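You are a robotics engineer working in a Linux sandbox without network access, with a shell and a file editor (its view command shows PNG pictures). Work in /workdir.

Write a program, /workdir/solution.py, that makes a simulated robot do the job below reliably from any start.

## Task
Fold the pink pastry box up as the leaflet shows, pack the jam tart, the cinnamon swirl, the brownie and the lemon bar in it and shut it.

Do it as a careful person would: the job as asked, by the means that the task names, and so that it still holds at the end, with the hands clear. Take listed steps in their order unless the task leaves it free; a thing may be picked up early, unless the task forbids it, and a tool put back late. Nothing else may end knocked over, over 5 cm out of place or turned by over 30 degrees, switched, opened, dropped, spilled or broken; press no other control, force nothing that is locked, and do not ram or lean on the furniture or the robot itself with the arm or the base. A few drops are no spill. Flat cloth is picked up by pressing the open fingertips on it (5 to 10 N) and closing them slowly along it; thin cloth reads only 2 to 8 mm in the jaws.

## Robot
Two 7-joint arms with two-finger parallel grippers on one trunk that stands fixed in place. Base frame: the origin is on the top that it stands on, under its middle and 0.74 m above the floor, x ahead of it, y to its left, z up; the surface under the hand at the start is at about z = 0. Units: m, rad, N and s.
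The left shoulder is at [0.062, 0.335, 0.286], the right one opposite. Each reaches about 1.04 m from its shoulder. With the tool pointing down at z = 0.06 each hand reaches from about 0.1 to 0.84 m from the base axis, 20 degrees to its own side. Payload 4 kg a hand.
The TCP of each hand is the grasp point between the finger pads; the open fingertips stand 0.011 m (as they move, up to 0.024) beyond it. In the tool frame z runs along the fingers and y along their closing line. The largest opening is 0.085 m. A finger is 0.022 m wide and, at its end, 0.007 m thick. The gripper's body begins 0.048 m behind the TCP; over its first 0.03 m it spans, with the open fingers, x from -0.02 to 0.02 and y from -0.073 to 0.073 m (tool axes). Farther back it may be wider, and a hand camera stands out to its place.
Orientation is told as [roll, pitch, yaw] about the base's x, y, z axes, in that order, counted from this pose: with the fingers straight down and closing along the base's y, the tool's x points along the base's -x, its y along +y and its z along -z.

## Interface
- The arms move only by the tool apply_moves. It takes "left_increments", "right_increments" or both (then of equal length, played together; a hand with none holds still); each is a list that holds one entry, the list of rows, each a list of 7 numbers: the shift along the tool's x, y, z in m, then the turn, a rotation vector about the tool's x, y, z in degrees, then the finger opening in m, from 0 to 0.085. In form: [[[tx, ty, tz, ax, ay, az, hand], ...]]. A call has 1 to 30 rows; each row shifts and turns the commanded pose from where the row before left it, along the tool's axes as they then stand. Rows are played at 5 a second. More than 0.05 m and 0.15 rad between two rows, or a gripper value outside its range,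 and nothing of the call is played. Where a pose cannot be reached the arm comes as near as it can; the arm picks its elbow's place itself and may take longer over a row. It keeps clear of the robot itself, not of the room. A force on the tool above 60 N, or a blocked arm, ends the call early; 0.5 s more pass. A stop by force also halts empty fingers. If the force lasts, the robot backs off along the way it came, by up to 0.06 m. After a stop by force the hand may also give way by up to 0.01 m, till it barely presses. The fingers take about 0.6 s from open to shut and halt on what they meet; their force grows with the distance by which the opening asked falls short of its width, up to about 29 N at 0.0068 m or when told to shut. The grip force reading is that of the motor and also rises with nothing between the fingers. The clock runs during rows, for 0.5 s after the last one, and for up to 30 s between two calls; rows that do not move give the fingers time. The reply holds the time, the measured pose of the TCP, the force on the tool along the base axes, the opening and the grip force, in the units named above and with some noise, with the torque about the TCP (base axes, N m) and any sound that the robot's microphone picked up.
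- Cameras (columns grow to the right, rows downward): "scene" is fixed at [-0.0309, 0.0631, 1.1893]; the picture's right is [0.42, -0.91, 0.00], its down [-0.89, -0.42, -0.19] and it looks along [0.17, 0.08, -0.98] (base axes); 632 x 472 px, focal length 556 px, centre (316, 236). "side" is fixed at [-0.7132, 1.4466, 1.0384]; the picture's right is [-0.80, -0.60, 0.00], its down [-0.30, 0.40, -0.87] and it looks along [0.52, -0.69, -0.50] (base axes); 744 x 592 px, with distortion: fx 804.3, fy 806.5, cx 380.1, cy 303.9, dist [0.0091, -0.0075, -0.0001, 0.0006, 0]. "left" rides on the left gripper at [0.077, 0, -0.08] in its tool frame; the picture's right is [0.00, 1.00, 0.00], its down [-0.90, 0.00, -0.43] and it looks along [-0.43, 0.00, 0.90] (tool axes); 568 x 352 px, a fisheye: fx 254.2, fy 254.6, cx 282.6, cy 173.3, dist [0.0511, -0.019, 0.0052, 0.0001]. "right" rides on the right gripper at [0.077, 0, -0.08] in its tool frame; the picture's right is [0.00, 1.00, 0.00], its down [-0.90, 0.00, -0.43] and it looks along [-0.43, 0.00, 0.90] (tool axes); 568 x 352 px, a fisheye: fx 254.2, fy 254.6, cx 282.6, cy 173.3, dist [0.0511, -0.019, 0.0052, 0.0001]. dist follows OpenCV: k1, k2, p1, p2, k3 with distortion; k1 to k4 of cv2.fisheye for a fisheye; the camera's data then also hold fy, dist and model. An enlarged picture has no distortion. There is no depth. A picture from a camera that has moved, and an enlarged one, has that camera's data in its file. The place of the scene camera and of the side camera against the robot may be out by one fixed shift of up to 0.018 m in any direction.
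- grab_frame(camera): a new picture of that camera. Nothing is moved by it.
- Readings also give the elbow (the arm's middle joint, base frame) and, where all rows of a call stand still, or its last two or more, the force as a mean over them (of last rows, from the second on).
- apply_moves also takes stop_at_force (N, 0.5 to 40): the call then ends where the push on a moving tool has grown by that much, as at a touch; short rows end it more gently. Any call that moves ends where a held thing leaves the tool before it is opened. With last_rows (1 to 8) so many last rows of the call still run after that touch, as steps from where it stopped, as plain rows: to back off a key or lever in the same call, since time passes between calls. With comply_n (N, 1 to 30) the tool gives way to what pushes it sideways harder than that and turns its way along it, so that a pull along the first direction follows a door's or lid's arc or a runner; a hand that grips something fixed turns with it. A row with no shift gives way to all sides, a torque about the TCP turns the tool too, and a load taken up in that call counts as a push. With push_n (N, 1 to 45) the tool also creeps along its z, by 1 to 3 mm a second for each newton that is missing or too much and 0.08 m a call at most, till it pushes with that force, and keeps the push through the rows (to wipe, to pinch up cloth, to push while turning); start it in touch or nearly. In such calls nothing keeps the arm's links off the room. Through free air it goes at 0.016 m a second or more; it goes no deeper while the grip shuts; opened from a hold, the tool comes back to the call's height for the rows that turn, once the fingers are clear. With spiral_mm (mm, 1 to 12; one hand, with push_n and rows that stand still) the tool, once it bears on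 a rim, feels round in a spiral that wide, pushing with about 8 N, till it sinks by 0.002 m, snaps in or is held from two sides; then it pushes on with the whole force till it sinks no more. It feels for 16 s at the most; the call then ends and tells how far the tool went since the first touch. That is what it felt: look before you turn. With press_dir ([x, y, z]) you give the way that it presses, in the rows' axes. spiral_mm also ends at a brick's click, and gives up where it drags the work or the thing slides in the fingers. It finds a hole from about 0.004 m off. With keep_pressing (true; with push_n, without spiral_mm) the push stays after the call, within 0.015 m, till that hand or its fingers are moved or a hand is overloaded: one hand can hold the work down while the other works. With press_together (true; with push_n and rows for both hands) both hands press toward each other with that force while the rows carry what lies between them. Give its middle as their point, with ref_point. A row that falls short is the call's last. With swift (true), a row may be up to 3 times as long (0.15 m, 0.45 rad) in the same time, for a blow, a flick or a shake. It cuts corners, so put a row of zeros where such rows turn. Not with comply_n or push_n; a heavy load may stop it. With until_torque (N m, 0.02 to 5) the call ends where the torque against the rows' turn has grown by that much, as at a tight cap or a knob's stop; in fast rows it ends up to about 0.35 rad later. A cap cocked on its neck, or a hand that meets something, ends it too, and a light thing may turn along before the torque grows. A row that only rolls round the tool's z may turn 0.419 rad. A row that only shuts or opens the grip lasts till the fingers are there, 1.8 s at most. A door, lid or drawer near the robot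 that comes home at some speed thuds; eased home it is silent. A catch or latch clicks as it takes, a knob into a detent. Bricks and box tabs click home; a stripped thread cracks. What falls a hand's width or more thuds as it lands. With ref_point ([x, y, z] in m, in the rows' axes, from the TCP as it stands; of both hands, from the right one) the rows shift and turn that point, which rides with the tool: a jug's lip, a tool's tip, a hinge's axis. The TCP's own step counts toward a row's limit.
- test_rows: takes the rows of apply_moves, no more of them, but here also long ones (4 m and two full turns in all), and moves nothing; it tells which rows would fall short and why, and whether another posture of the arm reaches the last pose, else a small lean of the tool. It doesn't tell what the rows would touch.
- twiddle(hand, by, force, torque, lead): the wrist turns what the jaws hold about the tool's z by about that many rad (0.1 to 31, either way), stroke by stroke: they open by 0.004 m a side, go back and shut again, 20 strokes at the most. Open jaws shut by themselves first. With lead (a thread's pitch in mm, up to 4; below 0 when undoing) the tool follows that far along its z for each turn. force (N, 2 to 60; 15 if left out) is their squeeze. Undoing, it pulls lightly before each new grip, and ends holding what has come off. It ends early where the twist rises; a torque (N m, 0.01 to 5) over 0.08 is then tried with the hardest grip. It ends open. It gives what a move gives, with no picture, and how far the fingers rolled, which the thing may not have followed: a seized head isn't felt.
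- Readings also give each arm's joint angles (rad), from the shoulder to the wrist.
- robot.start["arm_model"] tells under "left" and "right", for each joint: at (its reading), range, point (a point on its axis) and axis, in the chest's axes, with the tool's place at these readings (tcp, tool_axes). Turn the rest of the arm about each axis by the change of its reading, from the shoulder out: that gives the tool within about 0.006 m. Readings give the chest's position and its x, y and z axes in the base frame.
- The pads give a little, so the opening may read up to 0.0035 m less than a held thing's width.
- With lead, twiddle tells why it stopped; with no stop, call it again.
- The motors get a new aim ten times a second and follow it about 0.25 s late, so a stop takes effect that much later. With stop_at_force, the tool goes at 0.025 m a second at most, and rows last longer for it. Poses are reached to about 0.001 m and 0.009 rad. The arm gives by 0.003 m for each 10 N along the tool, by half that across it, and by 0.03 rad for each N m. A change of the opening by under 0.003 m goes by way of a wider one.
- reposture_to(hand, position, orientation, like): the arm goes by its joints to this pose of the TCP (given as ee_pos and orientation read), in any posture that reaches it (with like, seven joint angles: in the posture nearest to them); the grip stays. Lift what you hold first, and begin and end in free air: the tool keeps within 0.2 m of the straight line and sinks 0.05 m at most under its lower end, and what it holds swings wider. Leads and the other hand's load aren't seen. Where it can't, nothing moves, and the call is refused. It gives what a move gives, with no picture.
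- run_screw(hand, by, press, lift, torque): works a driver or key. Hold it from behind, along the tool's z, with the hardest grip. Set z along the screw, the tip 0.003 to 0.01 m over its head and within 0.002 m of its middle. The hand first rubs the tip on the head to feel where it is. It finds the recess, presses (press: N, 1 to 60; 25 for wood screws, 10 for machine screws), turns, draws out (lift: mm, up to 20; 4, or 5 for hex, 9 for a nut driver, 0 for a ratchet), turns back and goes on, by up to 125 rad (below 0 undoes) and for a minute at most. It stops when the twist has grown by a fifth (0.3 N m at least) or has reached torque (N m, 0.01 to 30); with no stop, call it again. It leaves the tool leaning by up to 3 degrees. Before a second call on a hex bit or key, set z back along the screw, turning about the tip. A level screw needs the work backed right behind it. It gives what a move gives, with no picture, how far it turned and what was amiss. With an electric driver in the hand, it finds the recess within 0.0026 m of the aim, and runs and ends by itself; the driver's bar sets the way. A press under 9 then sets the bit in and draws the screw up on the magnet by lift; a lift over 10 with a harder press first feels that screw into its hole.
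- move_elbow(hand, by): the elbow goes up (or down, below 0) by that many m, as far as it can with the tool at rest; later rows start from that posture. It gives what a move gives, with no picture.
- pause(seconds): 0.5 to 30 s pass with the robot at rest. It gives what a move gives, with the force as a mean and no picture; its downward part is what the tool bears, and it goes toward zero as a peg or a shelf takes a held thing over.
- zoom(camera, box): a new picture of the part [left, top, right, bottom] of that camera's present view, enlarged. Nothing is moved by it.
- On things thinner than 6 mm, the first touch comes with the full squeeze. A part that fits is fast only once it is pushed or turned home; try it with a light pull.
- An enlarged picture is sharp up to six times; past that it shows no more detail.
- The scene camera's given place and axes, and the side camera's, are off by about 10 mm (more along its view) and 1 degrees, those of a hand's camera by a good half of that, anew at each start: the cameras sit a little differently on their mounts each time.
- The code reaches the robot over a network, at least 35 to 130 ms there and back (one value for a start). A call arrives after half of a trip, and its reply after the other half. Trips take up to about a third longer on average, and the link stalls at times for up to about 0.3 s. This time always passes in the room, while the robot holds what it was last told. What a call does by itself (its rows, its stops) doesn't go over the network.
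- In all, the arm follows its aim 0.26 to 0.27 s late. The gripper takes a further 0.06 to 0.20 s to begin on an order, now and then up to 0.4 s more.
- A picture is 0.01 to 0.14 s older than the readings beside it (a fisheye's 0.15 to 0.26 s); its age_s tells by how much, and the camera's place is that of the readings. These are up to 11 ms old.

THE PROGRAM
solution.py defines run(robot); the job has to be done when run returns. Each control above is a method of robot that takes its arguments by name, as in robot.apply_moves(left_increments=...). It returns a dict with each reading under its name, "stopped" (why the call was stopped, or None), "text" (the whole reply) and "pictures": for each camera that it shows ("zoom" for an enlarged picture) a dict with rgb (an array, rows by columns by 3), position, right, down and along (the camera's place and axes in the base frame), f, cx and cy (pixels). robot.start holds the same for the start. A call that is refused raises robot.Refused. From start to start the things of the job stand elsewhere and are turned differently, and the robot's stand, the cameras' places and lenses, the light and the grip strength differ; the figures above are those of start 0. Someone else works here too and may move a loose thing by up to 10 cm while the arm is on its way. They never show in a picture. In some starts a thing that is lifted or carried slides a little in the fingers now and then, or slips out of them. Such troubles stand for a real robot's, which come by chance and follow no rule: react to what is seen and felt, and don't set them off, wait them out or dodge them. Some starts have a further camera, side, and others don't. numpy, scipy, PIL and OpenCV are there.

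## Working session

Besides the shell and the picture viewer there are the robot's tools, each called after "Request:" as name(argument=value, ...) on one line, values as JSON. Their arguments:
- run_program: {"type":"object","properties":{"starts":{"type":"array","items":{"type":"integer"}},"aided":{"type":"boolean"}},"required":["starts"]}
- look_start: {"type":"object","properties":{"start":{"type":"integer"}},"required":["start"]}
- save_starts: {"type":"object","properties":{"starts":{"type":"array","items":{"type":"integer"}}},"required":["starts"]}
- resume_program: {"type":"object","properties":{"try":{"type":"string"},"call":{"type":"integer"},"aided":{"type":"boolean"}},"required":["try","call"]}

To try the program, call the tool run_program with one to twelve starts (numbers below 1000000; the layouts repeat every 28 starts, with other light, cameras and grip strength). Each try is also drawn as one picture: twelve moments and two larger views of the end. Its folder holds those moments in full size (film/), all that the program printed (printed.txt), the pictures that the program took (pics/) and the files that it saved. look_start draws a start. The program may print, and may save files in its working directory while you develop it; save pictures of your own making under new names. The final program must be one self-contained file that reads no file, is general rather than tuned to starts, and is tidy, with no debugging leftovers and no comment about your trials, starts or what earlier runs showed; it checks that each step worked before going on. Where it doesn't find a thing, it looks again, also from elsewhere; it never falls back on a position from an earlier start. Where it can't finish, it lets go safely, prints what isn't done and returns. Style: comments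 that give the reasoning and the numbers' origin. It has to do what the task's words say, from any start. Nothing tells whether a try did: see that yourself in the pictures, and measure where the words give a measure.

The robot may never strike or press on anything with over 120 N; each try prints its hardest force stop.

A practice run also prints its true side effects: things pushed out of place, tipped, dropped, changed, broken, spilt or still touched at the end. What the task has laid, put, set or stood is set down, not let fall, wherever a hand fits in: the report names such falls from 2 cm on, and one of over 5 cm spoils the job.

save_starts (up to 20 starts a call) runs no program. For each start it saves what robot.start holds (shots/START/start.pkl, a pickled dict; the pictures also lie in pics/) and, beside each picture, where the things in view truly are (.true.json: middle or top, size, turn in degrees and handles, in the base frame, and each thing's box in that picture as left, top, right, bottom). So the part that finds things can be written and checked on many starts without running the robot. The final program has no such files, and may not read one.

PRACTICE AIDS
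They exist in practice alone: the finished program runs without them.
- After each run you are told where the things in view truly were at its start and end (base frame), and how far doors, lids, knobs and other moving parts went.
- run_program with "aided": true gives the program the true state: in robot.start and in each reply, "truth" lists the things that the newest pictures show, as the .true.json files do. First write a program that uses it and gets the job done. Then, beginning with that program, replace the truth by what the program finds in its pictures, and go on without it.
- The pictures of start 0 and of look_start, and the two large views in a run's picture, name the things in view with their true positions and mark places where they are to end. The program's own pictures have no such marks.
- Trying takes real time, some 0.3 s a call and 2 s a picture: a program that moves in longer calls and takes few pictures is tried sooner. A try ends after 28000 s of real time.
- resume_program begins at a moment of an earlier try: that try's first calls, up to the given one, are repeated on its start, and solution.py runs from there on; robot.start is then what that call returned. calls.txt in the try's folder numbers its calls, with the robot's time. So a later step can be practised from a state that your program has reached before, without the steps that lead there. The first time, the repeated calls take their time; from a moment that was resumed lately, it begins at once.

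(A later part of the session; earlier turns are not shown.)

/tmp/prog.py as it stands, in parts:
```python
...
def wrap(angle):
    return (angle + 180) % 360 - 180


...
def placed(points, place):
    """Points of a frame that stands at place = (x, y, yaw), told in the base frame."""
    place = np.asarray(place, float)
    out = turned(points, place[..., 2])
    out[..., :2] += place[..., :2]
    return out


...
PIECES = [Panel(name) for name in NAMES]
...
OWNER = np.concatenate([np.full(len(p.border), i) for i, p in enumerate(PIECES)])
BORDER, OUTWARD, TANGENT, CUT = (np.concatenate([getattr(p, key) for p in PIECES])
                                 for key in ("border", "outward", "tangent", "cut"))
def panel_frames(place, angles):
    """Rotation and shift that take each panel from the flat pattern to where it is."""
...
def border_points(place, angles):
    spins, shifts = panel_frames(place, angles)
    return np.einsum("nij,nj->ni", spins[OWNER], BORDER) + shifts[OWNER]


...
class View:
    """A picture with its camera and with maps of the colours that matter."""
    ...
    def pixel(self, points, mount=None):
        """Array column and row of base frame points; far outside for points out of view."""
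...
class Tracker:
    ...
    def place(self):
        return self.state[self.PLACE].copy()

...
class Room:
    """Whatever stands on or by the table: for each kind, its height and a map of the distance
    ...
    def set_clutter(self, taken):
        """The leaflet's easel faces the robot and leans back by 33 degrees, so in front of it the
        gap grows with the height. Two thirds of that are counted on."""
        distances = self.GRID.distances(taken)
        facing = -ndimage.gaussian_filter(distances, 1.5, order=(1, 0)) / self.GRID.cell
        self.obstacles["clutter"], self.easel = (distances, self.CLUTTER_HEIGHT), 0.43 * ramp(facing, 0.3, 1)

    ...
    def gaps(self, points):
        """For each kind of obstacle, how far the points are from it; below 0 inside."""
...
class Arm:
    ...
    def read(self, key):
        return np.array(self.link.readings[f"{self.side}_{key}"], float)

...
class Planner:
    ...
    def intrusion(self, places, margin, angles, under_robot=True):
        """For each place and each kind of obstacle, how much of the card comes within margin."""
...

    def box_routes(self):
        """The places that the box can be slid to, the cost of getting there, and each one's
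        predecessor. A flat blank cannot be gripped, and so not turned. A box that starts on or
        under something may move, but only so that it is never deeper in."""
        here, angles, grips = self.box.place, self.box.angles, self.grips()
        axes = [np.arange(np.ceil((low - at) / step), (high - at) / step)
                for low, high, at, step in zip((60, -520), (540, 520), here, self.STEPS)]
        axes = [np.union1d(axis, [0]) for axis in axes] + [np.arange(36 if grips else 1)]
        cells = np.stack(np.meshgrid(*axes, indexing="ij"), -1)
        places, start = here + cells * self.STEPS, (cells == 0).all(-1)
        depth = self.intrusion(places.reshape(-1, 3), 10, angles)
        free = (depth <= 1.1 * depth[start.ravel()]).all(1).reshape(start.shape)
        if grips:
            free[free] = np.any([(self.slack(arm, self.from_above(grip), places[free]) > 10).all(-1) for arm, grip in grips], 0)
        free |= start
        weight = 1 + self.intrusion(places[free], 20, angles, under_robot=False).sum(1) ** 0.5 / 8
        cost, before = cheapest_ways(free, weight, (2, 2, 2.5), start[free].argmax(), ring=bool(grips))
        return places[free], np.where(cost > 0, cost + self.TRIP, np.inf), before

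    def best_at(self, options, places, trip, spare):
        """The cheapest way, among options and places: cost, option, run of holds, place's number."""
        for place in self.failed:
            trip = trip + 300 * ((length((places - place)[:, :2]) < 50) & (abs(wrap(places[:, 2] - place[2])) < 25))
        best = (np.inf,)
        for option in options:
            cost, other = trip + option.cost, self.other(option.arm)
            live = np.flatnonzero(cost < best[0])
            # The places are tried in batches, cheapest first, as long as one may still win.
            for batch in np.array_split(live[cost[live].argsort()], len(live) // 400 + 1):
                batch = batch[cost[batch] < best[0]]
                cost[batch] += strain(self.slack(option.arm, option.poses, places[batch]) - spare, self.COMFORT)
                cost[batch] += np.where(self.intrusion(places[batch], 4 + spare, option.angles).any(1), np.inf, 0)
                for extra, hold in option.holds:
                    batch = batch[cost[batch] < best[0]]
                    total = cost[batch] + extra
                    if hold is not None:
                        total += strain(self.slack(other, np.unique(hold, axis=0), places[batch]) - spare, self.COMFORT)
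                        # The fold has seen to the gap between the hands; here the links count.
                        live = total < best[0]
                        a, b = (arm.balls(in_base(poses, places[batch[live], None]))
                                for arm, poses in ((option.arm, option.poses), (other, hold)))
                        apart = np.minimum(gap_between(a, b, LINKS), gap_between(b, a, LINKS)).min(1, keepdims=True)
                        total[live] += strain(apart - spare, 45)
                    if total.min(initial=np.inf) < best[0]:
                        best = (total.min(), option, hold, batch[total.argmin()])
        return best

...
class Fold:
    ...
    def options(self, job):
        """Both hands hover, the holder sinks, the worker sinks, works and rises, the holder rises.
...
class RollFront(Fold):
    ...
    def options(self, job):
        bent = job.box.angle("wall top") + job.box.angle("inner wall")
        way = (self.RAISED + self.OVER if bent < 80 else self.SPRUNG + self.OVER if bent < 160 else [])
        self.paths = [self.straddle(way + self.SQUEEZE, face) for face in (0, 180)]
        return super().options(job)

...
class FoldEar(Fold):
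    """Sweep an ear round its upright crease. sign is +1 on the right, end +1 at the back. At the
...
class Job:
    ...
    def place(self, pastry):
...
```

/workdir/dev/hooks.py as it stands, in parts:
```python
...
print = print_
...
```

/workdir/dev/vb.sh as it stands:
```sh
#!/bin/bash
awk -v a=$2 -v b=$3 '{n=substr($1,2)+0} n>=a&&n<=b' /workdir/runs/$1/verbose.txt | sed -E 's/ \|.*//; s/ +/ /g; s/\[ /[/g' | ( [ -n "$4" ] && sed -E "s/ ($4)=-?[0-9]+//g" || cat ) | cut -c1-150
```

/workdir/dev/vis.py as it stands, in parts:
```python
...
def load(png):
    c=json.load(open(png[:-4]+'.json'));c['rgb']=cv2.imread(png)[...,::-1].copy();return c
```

```bash
cd /workdir && grep -n "== shut" -A14 runs/053_start32/log.txt | cut -c1-190; dev/vb.sh 053_start32 655 669 | cut -c1-170; echo; grep -n "== shut" -A14 runs/053_start84/log.txt | cut -c1-190;  dev/vb.sh 053_start84 735 747 | cut -c1-170
```

```text
176:[1412 #640] == shut the lid real 2219
177-[1412 #640] choose lid l [-90.  12.] hold [ -0.  -77.7  90.   12. ] [ 189.9  -15.2 -102.5] -> [ 189.9  104.8 -102.5] (3.7s)
178-[1412 #640]  leg r [-81.5   0.   90. ] 7/7 (0.0s)
179-[1430 #646]   look r err [ 0.6 -0.1 -0.7]  | 
180-[1437 #650]    MOVED jam tart [212. -56.  11.] -> [212.  65.  11.] 39.0 0
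181-[1437 #650]    MOVED cinnamon swirl [228.   3.  11.] -> [229. 123.  11.] 31.0 0
182-[1437 #650]    MOVED brownie [187.  30.  11.] -> [188. 151.  11.] 62.0 180
183-[1437 #650]    MOVED lemon bar [175. -24.  11.] -> [176.  96.  11.] -118.0 0
184-[1440 #653]   look r err [-0.9 -1.2  0.2]  | 
185-[1440 #653] choose lid l [-90.  12.] hold [ -0.  -77.7  90.   12. ] [ 189.1  106.1 -102.8] -> stay (0.0s)
186-[1445 #657]   look lr err [-0.8 -1.1  0.2]  | 
187-[1451 #662]   look lr err [-0.7 -0.7  0.1]  | 
188-[1470 #668] PRINT While trying to shut the lid: the left hand met something.
189-[1476 #672]   INSPECT r err [-0.5 -0.6  0.3] | Rbe=84 Lbe=84 B=4 L=81 Lw=88 Fl=69 | 
190-[1482 #674]   INSPECT rr err [-0.4 -0.7  0.3] | Rbe=84 Lbe=84 B=10 L=36 Lw=88 Fl=69 | B+9 L-15
#655 1445 travel l [-0.6 278.9 122.6] F [1.1 -0.2 0. ] g 0.0/33 
#658 1447 sink r [-2.3 -74.4 73.6] F [1. -0.4 0.4] g 0.0/30 
#659 1449 sink r [-0.8 -73.9 58.4] F [-0.8 -0.2 -0.1] g 0.0/30 
#660 1451 pin r [-1. -73.5 54. ] F [2.3 0. 10.6] g 0.0/32 
#664 1452 sink l [-1.6 278.4 74. ] F [-0.7 0.7 -0.3] g 0.0/33 
#665 1456 sink l [-0.2 277.3 10.4] F [-0.3 0.8 -0.9] g 0.0/33 
#666 1457 move l [0.3 259.4 12.6] F [0.5 6.4 0.6] g 0.0/32 Rbe=84 Lbe=84 B=4 L=-2 Lw=88 Fl=77 
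#667 1466 move l [1.8 114.1 147.7] F [1. 0.7 1.1] g 0.0/32 Rbe=84 Lbe=84 B=4 L=72 Lw=88 Fl=72 
#668 1470 move l [2.7 69.1 149.2] F [-0.2 0.1 2.2] g 0.0/32 Rbe=84 Lbe=84 B=4 L=81 Lw=88 Fl=72 STOP
#669 1471 rise l [2.2 68.2 199.8] F [-0.2 -0.5 -0.4] g 0.0/33 Rbe=84 Lbe=84 B=4 L=81 Lw=88 Fl=69 

208:[1627 #731] == shut the lid real 2408
209-[1627 #731] choose lid l [-90.  12.] hold [ -0.  -77.7  90.   12. ] [447.9 -35.9 -10.9] -> stay (0.0s)
210-[1641 #735]   look r err [-0.1 -0.7  0.1]  | L-4
211-[1645 #739]   look r err [-0.5 -0.1  0.2]  | 
212-[1666 #746] PRINT While trying to shut the lid: the left hand met something.
213-[1672 #750]   INSPECT r err [-0.2 -0.7 -0.2] | Rbe=83 Lbe=80 B=7 L=61 Lw=86 Fl=65 | 
214-[1681 #752]   INSPECT rr err [-0.1 -0.6 -0.1] | Rbe=83 Lbe=80 B=7 L=26 Lw=86 Fl=65 | B+8 L-11 Fl+4
215-[1681 #752] choose lid l [-90.  12.] hold [ -0.  -77.7  90.   12. ] [449.8 -39.6 -12.1] -> stay (0.0s)
216-[1696 #756]   look r err [-0.1 -0.5 -0.1]  | L-11 Fl+4
217-[1700 #760]   look r err [ 0.2  1.4 -0.4]  | Fl+4
218-[1755 #781]   INSPECT r err [-0.1 -0.4 -0.5] | Rbe=83 Lbe=80 B=11 L=84 Lw=86 Fl=86 | 
219-[1760 #784]   INSPECT rr err [-0.4 -0.4 -0.3] | Rbe=83 Lbe=80 B=11 L=40 Lw=86 Fl=66 | L-13 Fl+10
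220-[1760 #784] PRINT While trying to shut the lid: the lid stands at only 27 degrees.
221-[1768 #788]   INSPECT r err [-0.4 -0.1 -0.2] | Rbe=83 Lbe=80 B=11 L=40 Lw=86 Fl=66 | L-16 Fl+11
222-[1772 #790]   INSPECT rr err [-0.2  0.1 -0.3] | Rbe=83 Lbe=80 B=11 L=40 Lw=86 Fl=66 | Fl+9
#736 1642 sink r [1.9 -74.2 74.5] F [0.1 0. -0.5] g 0.0/32 
#737 1644 sink r [-0.4 -72.3 56. ] F [0.7 1.2 -0.8] g 0.0/32 
#738 1645 pin r [0.3 -71. 54.4] F [-2.4 -0.7 12.9] g 0.0/30 
#741 1647 sink l [-1.2 278.6 71.8] F [-0.9 -0.6 0.4] g 0.1/32 Rbe=82 Lbe=80 B=3 L=4 Lw=86 Fl=64 
#742 1650 sink l [-0.9 279.1 9.9] F [-0.5 0.7 -0.8] g 0.1/32 
#743 1652 move l [0. 255.2 8.4] F [0.7 -0.7 0.6] g 0.1/33 Rbe=82 Lbe=80 B=3 L=5 Lw=86 Fl=72 
#744 1661 move l [-0.3 108. 146.6] F [0.3 0.9 0.6] g 0.1/30 Rbe=82 Lbe=80 B=3 L=71 Lw=86 Fl=65 
#745 1664 move l [1.7 60.1 146.7] F [-3.7 9.7 9.3] g 0.1/30 b=2 Rbe=82 Lbe=80 B=3 L=62 Lw=86 Fl=65 
#746 1666 move l [1. 58.6 146.1] F [-0.1 2.7 1.1] g 0.1/29 Rbe=82 Lbe=80 B=3 L=61 Lw=86 Fl=65 STOP
#747 1667 rise l [3. 55.3 197.1] F [0.4 0.9 0.3] g 0.1/32 Rbe=83 Lbe=80 B=7 L=61 Lw=86 Fl=65 
```

```bash
cd /workdir && dev/vb.sh 053_start32 560 592 | cut -c1-130 | grep -E "B=|sink|set_j|pick"; grep -A22 "DROP lid" runs/053_start32/log.txt | cut -c1-150 | grep -E "INSP|locate|lie" | head -8; echo; grep -B1 -A14 "== raise the back" runs/053_start84/log.txt | cut -c1-150; dev/vb.sh 053_start84 318 340 | cut -c1-140
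```

```text
#562 1267 pick l [12. 180.9 145.5] F [0.6 0.1 -0.1] g 69.8/0 Rbe=84 Lbe=84 Fl=68 
#571 1289 sink l [14.6 182.8 79.4] F [0.1 -0.4 0.5] g 66.3/0 
#572 1292 sink l [12.8 178.7 15.2] F [-0.9 -0.6 -0.1] g 66.3/0 
#573 1294 pick l [13.2 179.2 11.6] F [0.3 -0. -0.7] g 49.4/12 
#574 1295 pick l [13.2 179.1 11.4] F [0.5 -0.6 0. ] g 49.4/12 
#575 1297 rise l [11.4 179. 131.5] F [-0.6 -0. 0.3] g 49.4/12 Rbe=84 Lbe=84 B=3 Fl=68 
#577 1300 sink l [33.3 363.9 72.4] F [0.3 -0.6 -0.8] g 49.4/12 
#578 1302 sink l [31.4 364.2 33.2] F [-0.4 0.8 -1.5] g 49.4/12 
#587 1326 pick r [33.1 367.4 132.8] F [0.3 -0. 0.1] g 65.5/0 
#589 1328 sink r [32. 365.3 80.2] F [-0.4 0.5 -0.7] g 65.5/0 
#590 1331 sink r [31.1 364.9 13.3] F [-0.2 0.1 0.3] g 65.5/0 
#591 1332 pick r [31.1 364.9 10.3] F [-0.3 1.1 -0.5] g 50.1/12 
#592 1333 pick r [31.1 365. 10.3] F [-0.2 -0.5 0.9] g 50.1/13 
[1283 #568]   locate cinnamon swirl True err [ 1.6 -2.6  0. ] true [365. -64. -27.] 0.012 0
[1283 #568]    lie cinnamon swirl False 3.5
[1283 #568]   locate cinnamon swirl True err [ 0.6 -2.6  0. ] true [365. -64. -27.] 0.012 0
[1283 #568]    lie cinnamon swirl False 3.4
[1283 #568]    lie cinnamon swirl False 3.4
[1288 #570]   locate cinnamon swirl True err [-1.4 -0.6  0. ] true [365. -64. -27.] 0.012 0
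[1313 #583]   locate cinnamon swirl True err [ 0.9 -1.5  0. ] true [ 541. -120.  -26.] 0.009 0
[1313 #583]    lie cinnamon swirl True 0.0

[764 #310]   INSPECT r err [-0.6  0.9  0.4] | Rbe=82 Lbe=80 Fl=43 | 
[764 #310] == raise the back wall real 1236
[764 #310] choose back wall l [180.   0.] hold [ 25. -30. 270. -12.] [445.6 -21.9 -11.6] -> stay (0.1s)
[773 #313]   look r err [-0.4  0.7  0.5]  | 
[780 #317]   look r err [-0.4  0.5  0.4]  | 
[803 #330]    TXT stopped in row 1 (left hand): the held thing left the tool; the commanded pose is now the measured one
[820 #341]   INSPECT r err [-0.8  0.7  0.4] | Rbe=83 Lbe=80 B=8 L=7 Fl=32 | L-7 Fl+8
[820 #341] PRINT While trying to raise the back wall: the back wall stands at only 6 degrees.
[825 #345]   INSPECT r err [-0.9  0.8  0.5] | Rbe=83 Lbe=80 B=8 L=7 Fl=32 | Fl+9
[825 #345] choose back wall l [180.   0.] hold [ 25. -30.  90.  12.] [446.3 -20.  -10.5] -> stay (0.0s)
[834 #348]   look r err [-0.8  0.9  0.5]  | L-7 Fl+9
[840 #352]   look r err [-0.3  0.6  0.2]  | Fl+9
[882 #375]   INSPECT r err [-0.5 -0.4  0.4] | Rbe=83 Lbe=80 B=11 L=8 Fl=35 | B+5 L-8
[882 #375] == fold the lid's wings real 1408
[882 #375] choose right wing l [180.   0.] hold [-55. 185. 270. -12.] [448.4 -17.3 -10.6] -> [428.4   2.7  19.4] (4.2s)
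[882 #375]  leg l [81.5  0.  90. ] 4/4 (0.0s)
#319 781 sink l [-3.1 258.3 76.8] F [0.3 -0. -0.3] g 60.7/0 
#320 785 sink l [-1.3 261.6 4.1] F [-0.4 -0.4 -0.5] g 60.7/0 
#321 787 move l [3.1 247.5 19.4] F [1.7 0.5 -0.2] g 1.7/34 Rbe=82 Lbe=80 L=3 Fl=87 
#322 788 perform l [2.5 247.5 18.8] F [0.7 0.1 0.5] g 1.7/33 Rbe=82 Lbe=80 L=2 Fl=88 
#323 790 perform l [2.2 240.3 65.2] F [1.5 -4.5 -1.1] g 1.7/33 Rbe=82 Lbe=80 L=7 Fl=71 
#324 792 perform l [1.5 220.8 107.4] F [1.2 -2.3 -2.4] g 1.7/33 Rbe=83 Lbe=80 L=17 Fl=54 
#325 793 perform l [1.7 192.6 146.7] F [0.7 -1.7 -2.7] g 1.7/33 b=4 Rbe=83 Lbe=80 L=27 Fl=38 
#326 795 perform l [1.1 159.8 180.3] F [1.6 0.1 -2.8] g 1.7/33 b=8 Rbe=84 Lbe=80 L=33 Fl=23 
#327 797 perform l [1.2 118.8 203.6] F [0.8 -0.7 -2.4] g 1.7/34 b=8 Rbe=87 Lbe=80 L=16 Fl=12 
#328 799 perform l [1.1 72.4 215.8] F [-0.7 -0.4 0.2] g 0.0/30 Rbe=83 Lbe=80 B=12 L=16 Fl=12 
#329 802 fold l [0.3 72.5 215.7] F [-0.4 1.5 0.6] g 0.0/30 Rbe=83 Lbe=80 B=13 L=16 Fl=12 
#330 803 perform l [0.2 72.5 215.9] F [-0.1 0.7 0.1] g 0.0/30 STOP
#331 805 perform l [0.4 120.1 217. ] F [0.4 0.4 0.6] g 0.0/30 
#332 806 perform l [0.5 166.3 205.6] F [-1. 0.8 0.3] g 0.0/30 
#333 808 perform l [1.4 208.9 182.8] F [-0.2 -0.2 -0.2] g 0.0/30 
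#334 810 perform l [1.8 242.9 149.7] F [-0.4 -0.1 0. ] g 0.0/30 Rbe=83 Lbe=80 B=13 L=16 Fl=32 
#335 812 perform l [2.6 268.8 108.6] F [0.3 0.1 0.4] g 0.0/30 
#336 814 perform l [2.7 282.3 63.2] F [0.4 0.4 0.5] g 0.0/30 Rbe=83 Lbe=80 B=13 L=7 Fl=38 
#337 815 perform l [2.7 282.8 65.3] F [0.4 -0.1 0.3] g 40.0/0 Rbe=83 Lbe=80 B=13 L=7 Fl=32 
#338 816 rise l [1.5 278.9 129.9] F [0.8 0.7 -0.6] g 40.0/0 
#339 818 rise r [26.9 -29.2 120.5] F [0.7 0.2 0.3] g 0.0/31 
#340 820 travel r [0.3 49.6 152.8] F [0.2 0. -0.5] g 0.0/31 Rbe=83 Lbe=80 B=8 L=7 Fl=32 
```

```bash
cd /workdir && for r in 053_start39 049_start57 049_start33 049_start58 047_start35; do n=$(grep "== shut" runs/$r/log.txt | sed 's/.*#\([0-9]*\)\].*/\1/'); echo "$r"; dev/vb.sh $r $n 9999 | grep -E " move " | head -4 | sed 's/Rbe=[0-9]* //;s/Lbe=[0-9]* //' | cut -c1-120; done; echo; for r in runs/053_start* runs/049_start*; do n=$(grep "== raise the back" $r/log.txt | sed 's/.*#\([0-9]*\)\].*/\1/'); [ -n "$n" ] && echo $r $(dev/vb.sh ${r#runs/} $n $((n+45)) | grep " perform " | head -14 | grep -oE " (B|L)=[-0-9]+|g 0.0" | tr -d '\n'); done
```

```text
053_start39
#792 1771 move r [-1.9 255.1 9.5] F [-0. 0.1 0.4] g 0.0/18 
#793 1780 move r [0.3 106.2 144.9] F [-0.6 0.3 -0.2] g 0.0/18 T=88 B=16 L=9 Rw=88 Lw=88 Fl=69 
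#794 1783 move r [1. 53.1 140.3] F [0.5 1. 0. ] g 0.0/13 T=88 B=16 L=16 Rw=88 Lw=88 Fl=69 
#795 1786 move r [0.9 23.3 123.9] F [-0.1 0.1 0.2] g 0.0/12 T=88 B=16 L=37 Rw=88 Lw=88 Fl=69 
049_start57
#593 1334 move r [0. 254.9 7. ] F [-1. -0.9 -0.4] g 0.0/21 
#594 1343 move r [-1.6 107.7 143.6] F [0.3 -0. -0.2] g 0.0/16 B=12 L=19 Lw=88 Fl=68 
#595 1346 move r [-1.8 53.7 140.2] F [-0.6 -0.1 0.6] g 0.0/16 
#596 1349 move r [-1.9 23.7 122.7] F [0.5 1.1 -0.3] g 0.0/16 B=12 L=38 Lw=88 Fl=68 
049_start33
#561 1265 move r [-1. 254.7 8. ] F [0.7 -0.1 0.4] g 0.0/19 
#562 1274 move r [-1.4 106.5 145.1] F [-0.1 -0.8 0.7] g 0.0/15 B=14 L=15 Rw=88 Lw=86 Fl=68 
#563 1277 move r [-0.3 52.7 140.3] F [-0.4 -0.2 -0.7] g 0.0/15 B=14 L=16 Rw=88 Lw=86 Fl=68 
#564 1280 move r [-0.1 23. 123.8] F [-0.2 0.1 0.4] g 0.0/16 B=14 L=38 Rw=88 Lw=86 Fl=68 
049_start58
#536 1203 move r [-0.5 251. 11.9] F [0.6 0.4 -0.7] g 0.2/32 
#537 1212 move r [-3.2 104.4 148. ] F [-0.1 0.2 0. ] g 0.2/33 B=14 L=7 Fl=71 
#538 1215 move r [-2.4 50.1 143. ] F [0.3 0.5 0. ] g 0.2/30 B=14 L=16 Fl=71 
#539 1218 move r [-3.1 20.6 125.6] F [-0.5 0.7 0.9] g 0.2/29 B=14 L=38 Fl=71 
047_start35
#539 1162 move l [-0.6 255.3 9.5] F [0.1 0. -0.3] g 0.0/20 
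#540 1171 move l [-0. 107.4 146.2] F [0.2 0.6 -0.4] g 0.0/20 T=88 B=13 L=12 Lw=87 Fl=65 
#541 1174 move l [0.9 53.3 140.9] F [-0.5 0.8 -0.5] g 0.0/15 T=88 B=13 L=15 Lw=87 Fl=65 
#542 1177 move l [-0.1 23.5 123.7] F [0.4 0.4 0.6] g 0.0/15 T=88 B=13 L=37 Lw=87 Fl=65 

runs/053_start32 L=6 L=10 L=8 L=8 L=7 B=78 L=6 B=79 L=4 B=79 L=2 B=79 B=79 B=79 B=79 B=79
runs/053_start34 L=6 L=13 L=22 L=12 B=64 L=11 B=75 L=10 B=59 L=7 B=59 L=5 B=59 L=4 B=59 L=3 B=59 L=4 B=59 L=5 B=59 L=5
runs/053_start38 L=6 L=10 L=8 L=7 B=68 L=6 B=80 L=6 B=66 L=3 B=66 L=2 B=66 B=66 B=66 B=66 B=66
runs/053_start39 L=6 L=11
runs/053_start40 L=6 L=12 L=10 L=10 B=64 L=9 B=76 L=9 B=60 L=6 B=60 L=4 B=60 L=2 B=60 L=2 B=60 L=3 B=60 L=3 B=60 L=3
runs/053_start41 L=6 L=12 L=10 L=9 B=69 L=8 B=82 L=8 B=67 L=5 B=67 L=4 B=67 L=3 B=67 L=2 B=67 L=2 B=67 L=2 B=67 L=2
runs/053_start84 L=2 L=7 L=17 L=27 L=33 L=16g 0.0 B=12 L=16g 0.0g 0.0g 0.0g 0.0g 0.0 B=13 L=16g 0.0g 0.0 B=13 L=7
runs/049_start31 L=6 L=12 L=12 L=11 B=63 L=10 B=75 L=10 B=59 L=6 B=59 L=4 B=59 L=3 B=59 L=2
runs/049_start33 L=7 L=12 L=11 L=11 B=65 L=10 B=78 L=9 B=61 L=6 B=61 L=4 B=61 L=3 B=61 L=3 B=61 L=3 B=61 L=3 B=61 L=3
runs/049_start57 L=6 L=13 L=22 L=11 B=64 L=10 B=76 L=10 B=59 L=7 B=59 L=4 B=59 L=3 B=59 L=3 B=59 L=3 B=59 L=4 B=59 L=4
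runs/049_start58 L=7 L=11 L=8 L=8 B=71 L=7 B=83 L=6 B=68 L=3 B=68 L=2 B=68 B=68 B=68 B=68 B=68
runs/049_start64 L=6 L=14 L=22 L=12 L=11 B=72 L=11 B=72 L=6 B=72 L=5 B=72 L=4 B=72 L=3 B=72 L=4 B=72 L=5 B=72 L=5
```

```bash
cd /workdir && grep -A14 "== pack" runs/053_start38/log.txt | cut -c1-200; dev/vb.sh 053_start38 460 468 '[A-Za-z]+' | cut -c1-170; grep -E "^#46[3-7] " runs/053_start38/verbose.txt | sed 's/.*|//'; echo; tail -22 runs/053_start37/log.txt | head -12 | cut -c1-170; grep survey runs/053_start37/log.txt | cut -c1-120
```

```text
[1072 #465] == pack the pastries real 1735
[1072 #465] choose take [  82.  -198.6   38.5   90.   -14.    40. ] l [165. -14.] hold None [ 195.7   97.9 -137.5] -> stay (3.8s)
[1081 #466]    TXT left hand out of reach, approached as far as the arm can: row 18 (row 18: the arm would meet the other arm; short by 0.005 m and 0.052 rad)
[1081 #466] PRINT While trying to pack the pastries: the left arm fell short.
[1106 #474]   look l err [2.4 0.5 0.5]  | 
[1106 #474] choose take [  82.  -198.6   38.5   90.   -14.    40. ] l [165. -14.] hold None [ 196.5   97.  -137.5] -> stay (3.9s)
[1113 #475]    TXT left hand out of reach, approached as far as the arm can: row 8 (row 8: the arm would meet the other arm; short by 0.011 m and 0.017 rad)
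[1113 #475] PRINT While trying to pack the pastries: the left arm fell short.
[1133 #483]   look l err [ 2.5 -0.   0.5]  | 
[1133 #483] choose take [  82.  -198.6   38.5   90.   -14.    40. ] l [165. -14.] hold None [ 196.1   97.3 -137.5] -> [ 236.1   57.3 -137.5] (3.7s)
[1133 #483]  leg r [-81.5   0.   90. ] 3/3 (0.0s)
[1150 #488]   look r err [ 2.  -0.2  0.4]  | 
[1161 #495]   look r err [ 0.8 -1.3 -0.3]  | 
[1161 #495] choose take [  82.  -198.6   38.5   90.   -14.    40. ] l [165. -14.] hold None [ 237.5   56.4 -137.3] -> stay (3.9s)
[1176 #498]    TXT left hand out of reach, approached as far as the arm can: row 16 (row 16: the arm would meet the other arm; short by 0.006 m and 0.0 rad)
#460 1063 fold r [1.1 240.2 31.9] F [-0.5 0.7 -0.1] g 0.1/32 
#461 1066 move r [2. 308.8 33.1] F [0. -0.3 0.7] g 0.1/34 
#462 1067 rise r [2.8 308.4 127.1] F [-0.5 -0.5 0.5] g 0.1/33 
#463 1069 rise l [0.3 140.6 119.6] F [0.4 -0.9 -0.3] g 0.1/33 
#464 1072 travel l [78.6 173.8 166.7] F [-0.8 0.3 0. ] g 0.1/33 
#466 1081 travel l [285.3 148.3 138.2] F [-0.4 0.1 0.4] g 55.7/0 
#467 1085 rise l [284.4 148.5 190.6] F [0. -0.3 0.2] g 55.7/0 
#468 1086 rise r [2.7 312.7 173.8] F [0.3 0. -0.7] g 0.1/34 
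 [296  -2 143] q [ 31  27 -21 108  -3  46 -89]
 [256 -83 191] q [  54   28  -15   94    8   59 -112]
 [  85 -197  157] q [ 59  38 -45  98  40  46 -33]
 [  86 -197  210] q [116  30  45  95 -30  52  26]

[286 #124]   look lr err [ 0.6  0.6 -0.2]  | 
[292 #129]   look lr err [ 0.5  1.9 -0.4]  | 
[335 #147]   INSPECT r err [-1.   1.4 -0.4] | Rs=86 Ls=86 | 
[335 #147] == fold in the front ears real 615
[335 #147] choose right front ear r [  0. -12.] hold [-25.  55. 270.  12.] [ 279.7  119.6 -137.4] -> [219.7 179.6 -77.4] (2.9s)
[335 #147]  leg r [-81.5   0.  270. ] 7/7 (0.0s)
[350 #150]   look r err [-0.9  1.2 -0.4]  | 
[361 #157]   look r err [ 0.3  0.3 -0.5]  | 
[361 #157] choose right front ear r [  0. -12.] hold [-21.5  53.5 225.   12. ] [219.3 178.8 -77.5] -> stay (2.7s)
[388 #165]   look rl err [ 0.1  0.6 -0.6]  | 
[395 #170]   look rl err [ 0.3  0.9 -0.7]  | 
[428 #182]   INSPECT r err [ 0.5  1.6 -0.7] | Rs=86 Ls=86 Rfe=84 | 
[37 #17] survey [ 164.4  116.  -106.7] slate [ 175 -105   84] [array([ 128, -140,   90]), array([138, -56,   6]), array(
```

```bash
cd /workdir && cat > dev/plan_at.py <<'E'
# exec from a script: job = at(RUN_startN, n) gives a Job with that run's room and box state after call n
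import pickle,glob,sys
open('/tmp/prog.py','w').write("".join(open(f).read() for f in sorted(glob.glob('/workdir/src/?_*.py'))))
exec(compile(open('/tmp/prog.py').read(),'/tmp/prog.py','exec'))
np.set_printoptions(precision=0,suppress=True,linewidth=200)
class Bot:
    class Refused(Exception): pass
def records(run):
    with open(f'/workdir/runs/{run}/records.pkl','rb') as f:
        try:
            while True: yield pickle.load(f)
        except EOFError: pass
def at(run,n):
    r=Bot();r.start=pickle.load(open('/workdir/shots/1/start.pkl','rb'));job=Job(r)
    d=pickle.load(open(f'/workdir/runs/{run}/room.pkl','rb'))
    job.room.obstacles,job.room.slate=d['obstacles'],d['slate'];job.room.set_clutter(d['obstacles']['clutter'][0]<0)
    for p,q in zip(job.pastries,d['pastries']): p.place,p.seen=q,q is not None
    for rec in records(run):
        if rec['n']>n: break
        job.box.state[:],job.box.cover=rec['state'],rec['cover']
    return job
def draw(job,places=(),name='/tmp/v.png',dots=None):
    G=Room.GRID;img=np.full(G.xy.shape[:2]+(3,),255,np.uint8)
    for k,(d,h) in job.room.obstacles.items(): img[d<0]=(90,90,90) if k!='slate' else (200,120,60)
    img=cv2.resize(img,None,fx=3,fy=3,interpolation=0)
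    px=lambda p:np.round((p[...,1::-1]-G.low[::-1])/5*3).astype(np.int32)
    for i,pl in enumerate(places):
        for piece,spin,shift in zip(PIECES,*panel_frames(pl,job.box.angles)):
            cv2.polylines(img,[px(piece.corners@spin.T+shift)],True,[(0,0,255),(0,160,0),(255,0,255)][i%3],1)
    if dots is not None:
        for p in px(dots): cv2.circle(img,tuple(map(int,p)),2,(0,150,255),-1)
    cv2.imwrite(name,np.ascontiguousarray(img[100:620,150:1100][::-1,::-1]))
E
cat > /tmp/t.py <<'E'
exec(open('dev/plan_at.py').read())
job=at('053_start37',190);P=job.planner
print(job.box.place,job.box.angles)
places,trip,before=P.box_routes();print(len(places),np.isfinite(trip).sum())
print(P.intrusion(job.box.place[None],10,job.box.angles),list(job.room.obstacles))
opts=list(FoldEar(-1,-1).options(job))
b=P.best_at(opts,places,np.zeros(len(places)),6);print(b[0],places[b[3]] if len(b)>1 else None)
b0=P.best_at(opts,places,trip,0);print(b0[0],places[b0[3]] if len(b0)>1 else None)
draw(job,[job.box.place]+([places[b[3]]] if len(b)>1 else []),dots=places[np.isfinite(trip)])
E
python3 /tmp/t.py
```

```text
[221. 178. -78.] [ 0. 87. 86. 84. -0.  0.  0.  0.  0.  0.  0.  0.  0.  0.  0.]
957 249
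[[0. 0. 0. 0. 0. 0. 0.]] ['mast', 'mast foot', 'arm feet', 'clutter', 'slate', 'wall', 'near edge']
42.3204392298645 [341. 158.  52.]
inf None
```

View /tmp/v.png

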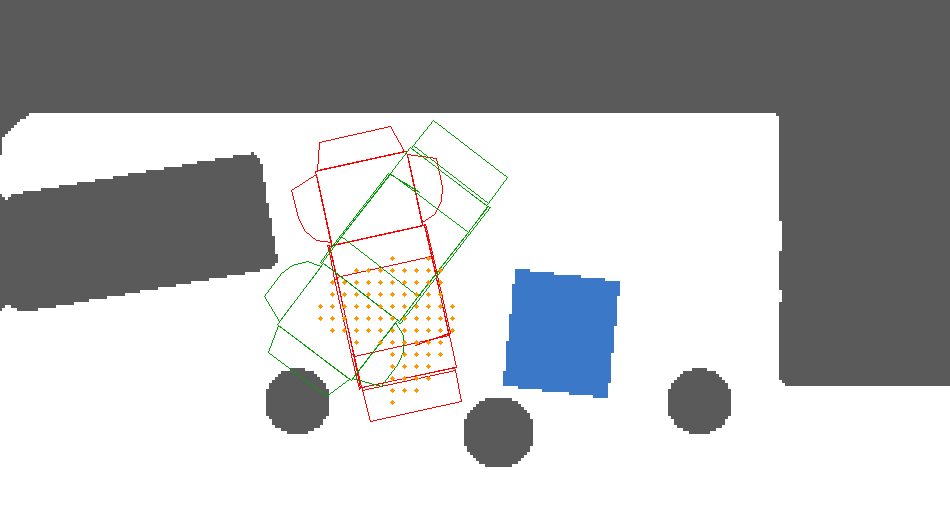

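```bash
cd /workdir && cat > /tmp/t.py <<'E'
src=open('dev/plan_at.py').read()
exec(src)
import inspect,textwrap
code=open('/tmp/prog.py').read()
a=code.index('    def box_routes');b=code.index('    def best_at')
job=at('053_start37',190);P=job.planner
opts=list(FoldEar(-1,-1).options(job))
for m,g in ((10,10),(6,10),(3,10),(10,-1000),(10,0),(3,0)):
    exec(textwrap.dedent(code[a:b]).replace('3), 10, angles',f'3), {m}, angles').replace('> 10).all',f'> {g}).all'))
    places,trip,before=box_routes(P)
    b0=P.best_at(opts,places,trip,6);print(m,g,len(places),np.isfinite(trip).sum(),np.unique(wrap(places[np.isfinite(trip),2]).round())[[0,-1]],b0[0],places[b0[3]] if len(b0)>1 else None)
E
python3 /tmp/t.py; timeout 300 python3 dev/mock.py -v 9 2>&1 | cut -c1-140 | head -24
```

```text
10 10 957 249 [-148.  -48.] inf None
6 10 1128 292 [-158.  -48.] inf None
3 10 1386 370 [-158.  -38.] inf None
10 -1000 1167 260 [-158.  -48.] inf None
10 0 984 252 [-158.  -48.] inf None
3 0 1429 376 [-158.  -38.] inf None
--- 9
   right side r [360.   0.] [-64.   6. 315.  22.] [ 163.  117. -107.] [ 263.  177. -107.] 0.6s
   right side r [360.   0.] [-64.   6. 315.  22.] [ 201.  136. -107.] [ 261.  176. -107.] 0.6s
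   right side r [360.   0.] [-64.   6. 315.  22.] [ 259.  175. -107.] stay 0.4s
   left side l [360.   0.] [ 47.  -0. 180.  12.] [ 259.  175. -107.] [ 319.  215. -147.] 2.5s
   left side l [360.   0.] [ 47.  -0. 180.  12.] [ 319.  215. -147.] stay 0.0s
   right front ear r [  0. -12.] [-25.  55. 270.  12.] [ 319.  215. -147.] [279. 195. -67.] 3.9s
   right front ear r [  0. -12.] [-25.  55. 270.  12.] [279. 195. -67.] stay 0.3s
   left front ear l [180. -12.] [ 25.  55. 270.  12.] [279. 195. -67.] [ 359.   15. -157.] 3.1s
   left front ear l [180. -12.] [ 25.  50. 270.   0.] [ 359.   15. -157.] stay 0.1s
   front wall l [90.  0.] [  0.  60. 270.  12.] [ 359.   15. -157.] [ 419.   35. -177.] 2.1s
   front wall l [90.  0.] [-5. 55.  0. 12.] [ 419.   35. -177.] stay 0.1s
   front wall l [0. 0.] [ -4.  59. 315.  12.] [ 419.   35. -177.] stay 0.1s
   right back ear r [0. 0.] [-22. -30.  90.  12.] [ 419.   35. -177.] stay 0.2s
   left back ear r [270.   0.] [ 22. -30.  90.  12.] [ 419.   35. -177.] [ 399. -145. -197.] 3.6s
   left back ear r [270.   0.] [ 22. -30.  90.  12.] [ 399. -145. -197.] stay 0.1s
   flap r [270.   0.] [  5. 160. 180.  12.] [ 399. -145. -197.] [ 399.  -45. -177.] 3.5s
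   flap r [270.   0.] [ -4. 156.  45.  12.] [ 399.  -45. -177.] stay 0.0s
   back wall r [0. 0.] [ 25. -30. 270. -12.] [ 399.  -45. -177.] stay 0.0s
   left wing r [360.   0.] [ 55. 185. 270. -12.] [ 399.  -45. -177.] [ 419. -145. -207.] 4.8s
   left wing r [360.   0.] [ 55. 185.  90.  12.] [ 419. -145. -207.] stay 0.2s
   right wing r [180.   0.] [-47. 190.   0.  12.] [ 419. -145. -207.] [239. 115. -77.] 4.8s
   right wing r [180.   0.] [-47. 190.   0.  12.] [239. 115. -77.] stay 0.0s
   flap l [270.   0.] [  5. 140. 180.  12.] [239. 115. -77.] [179. 115. -57.] 3.2s
```

```bash
cd /workdir && cat > /tmp/t.py <<'E'
exec(open('dev/plan_at.py').read())
job=at('053_start37',190);P=job.planner
kinds=list(job.room.obstacles)
outline=border_points((0,0,0),job.box.angles)[CUT|(OWNER==0)][::3]
xs=np.arange(300,480,5);ys=np.arange(-100,240,5)
for yaw in range(-140,-190,-5):
    pl=np.array([(x,y,yaw) for x in xs for y in ys],float)
    g=np.array([gap.min(1) for k,gap in job.room.gaps(placed(outline,pl[:,None])) if k not in Room.ROBOT+('near edge',)])
    m=g.min(0).reshape(len(xs),len(ys))
    print(yaw,' '.join(f'{y}:{xs[m[:,j].argmax()]}/{m[:,j].max():.0f}' for j,y in list(enumerate(ys))[::8]))
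d=job.room.obstacles['wall'][0];G=Room.GRID
print([G.xy[abs(d[:,j]).argmin(),j] for j in (150,200,250)])
r=pickle.load(open('dev/rooms0.pkl','rb'))[9];print(r['slate'],G.xy[r['free']][:,0].max())
E
python3 /tmp/t.py
```

```text
-140 -100:355/-49 -60:345/-40 -20:335/-25 20:315/-15 60:305/5 100:300/10 140:300/10 180:300/10 220:300/10
-145 -100:350/-45 -60:340/-35 -20:335/-21 20:325/-10 60:315/-0 100:300/10 140:300/15 180:300/15 220:300/-5
-150 -100:355/-35 -60:350/-25 -20:340/-15 20:330/-10 60:325/-0 100:310/11 140:310/10 180:305/7 220:300/-10
-155 -100:365/-25 -60:355/-20 -20:350/-10 20:340/-5 60:330/5 100:325/10 140:330/10 180:330/5 220:300/-25
-160 -100:370/-16 -60:365/-10 -20:360/-5 20:350/5 60:345/10 100:340/10 140:345/10 180:345/7 220:375/-30
-165 -100:375/-10 -60:370/-5 -20:365/5 20:360/10 60:355/10 100:360/10 140:360/5 180:360/10 220:380/-25
-170 -100:380/5 -60:375/5 -20:370/10 20:370/15 60:370/10 100:375/10 140:375/5 180:375/7 220:400/-20
-175 -100:385/16 -60:385/20 -20:385/20 20:385/15 60:390/15 100:390/10 140:395/10 180:395/10 220:425/-20
-180 -100:390/30 -60:395/25 -20:400/16 20:405/15 60:405/10 100:410/10 140:410/5 180:410/5 220:440/-20
-185 -100:400/38 -60:415/25 -20:420/20 20:420/15 60:425/15 100:425/10 140:430/10 180:430/10 220:445/-20
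[array([ 545, -250]), array([545,   0]), array([545, 250])]
[ 178. -104.   82.] 590
```

```bash
cd /workdir && cat > /tmp/t.py <<'E'
exec(open('dev/plan_at.py').read())
ims=[]
for rec in list(records('053_start37'))[:6]:
    p=dict(rec['picture']);p['rgb']=cv2.imdecode(p['rgb'],1)
    v=View(p,rec['side'],np.zeros(6));im=p['rgb'][...,::-1].copy()
    for x,c in ((545,(0,0,255)),(590,(0,255,0))):
        for q in v.pixel(np.array([(x,y,0) for y in range(-600,600,25)],float)): cv2.circle(im,tuple(map(int,q)),1,c,-1)
    ims.append(im)
cv2.imwrite('/tmp/v.png',np.vstack([np.hstack(ims[2:4]),np.hstack(ims[4:6])]))
E
python3 /tmp/t.py
```

```text
(no output)
```

View /tmp/v.png

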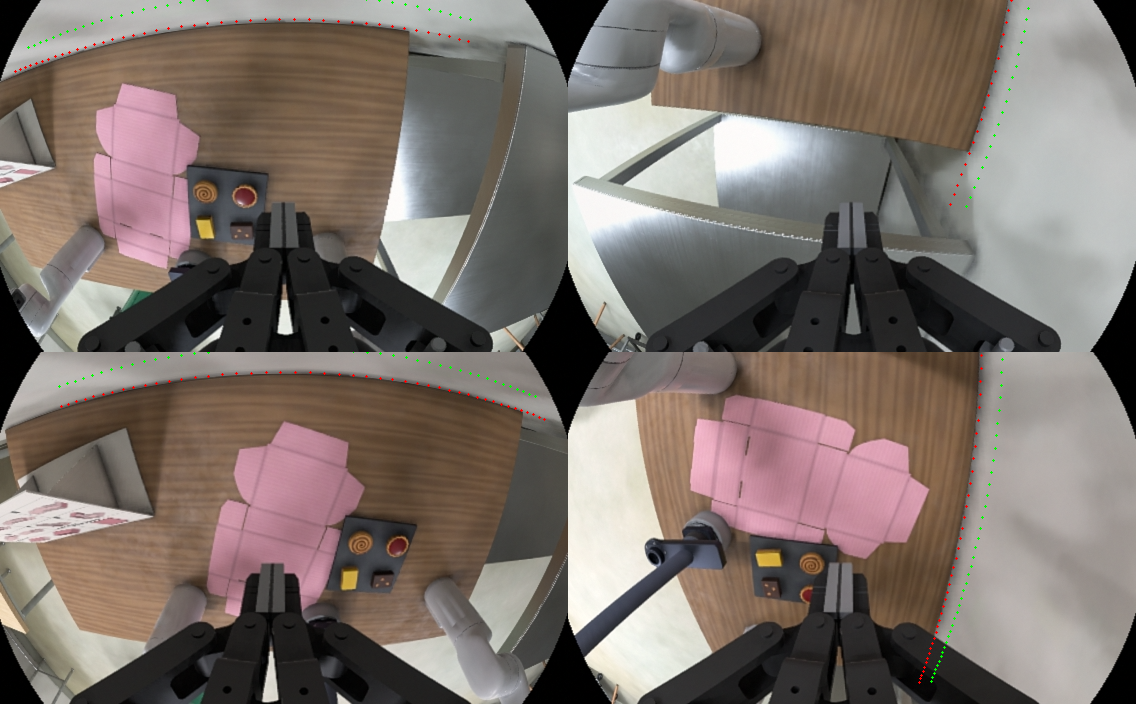

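```bash
cd /workdir && cat > /tmp/t.py <<'E'
exec(open('dev/plan_at.py').read())
import os,re
R=pickle.load(open('dev/rooms0.pkl','rb'));G=Room.GRID
for f in sorted(glob.glob('runs/0[45]*_start*/room.pkl')):
    d=pickle.load(open(f,'rb'));s=int(f.split('start')[1].split('/')[0])
    if 'truth' not in d: continue
    w=d['obstacles']['wall'][0]
    print(s,s%28,[int(G.xy[abs(w[:,j]).argmin(),j][0]) for j in (150,250)],int(G.xy[R[s%28]['free']][:,0].max()),end=' | ')
ims=[]
for run,k in (('053_start37',2),('053_start37',3)):
    rec=list(records(run))[k]
    p=dict(rec['picture']);p['rgb']=cv2.imdecode(p['rgb'],1)
    v=View(p,rec['side'],np.zeros(6));im=cv2.resize(p['rgb'][...,::-1].copy(),None,fx=3,fy=3)
    for x,c in ((545,(0,0,255)),(600,(0,255,0)),(655,(255,0,0))):
        for q in v.pixel(np.array([(x,y,-740) for y in range(-1500,-500,40)],float)): cv2.circle(im,tuple(map(int,3*q+1)),1,c,-1)
    ims.append(im)
cv2.imwrite('/tmp/v.png',np.hstack([ims[0][:450,1100:1650],ims[1][350:800,850:1400]]))
E
python3 /tmp/t.py
```

```text
4 4 [645, 645] 650 | 4 4 [645, 645] 650 | 4 4 [645, 645] 650 | 4 4 [645, 645] 650 | 4 4 [645, 645] 650 | 13 13 [645, 645] 670 | 19 19 [645, 645] 675 | 2 2 [645, 645] 670 | 4 4 [645, 645] 650 | 7 7 [645, 645] 670 | 8 8 [645, 645] 665 | 13 13 [645, 645] 670 | 19 19 [645, 645] 675 | 2 2 [645, 645] 670 | 4 4 [645, 645] 650 | 7 7 [645, 645] 670 | 8 8 [645, 645] 665 | 30 2 [645, 645] 670 | 32 4 [645, 650] 650 | 35 7 [645, 645] 670 | 36 8 [650, 650] 665 | 41 13 [645, 645] 670 | 47 19 [645, 650] 675 | 31 3 [645, 645] 655 | 33 5 [645, 645] 675 | 38 10 [550, 545] 555 | 39 11 [595, 595] 625 | 57 1 [645, 645] 665 | 58 2 [645, 645] 670 | 64 8 [645, 645] 665 | 84 0 [645, 645] 660 | 32 4 [645, 645] 650 | 34 6 [645, 645] 645 | 37 9 [545, 545] 590 | 38 10 [545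, 545] 555 | 39 11 [595, 595] 625 | 40 12 [650, 645] 660 | 41 13 [640, 640] 670 | 84 0 [645, 645] 660 | 
```

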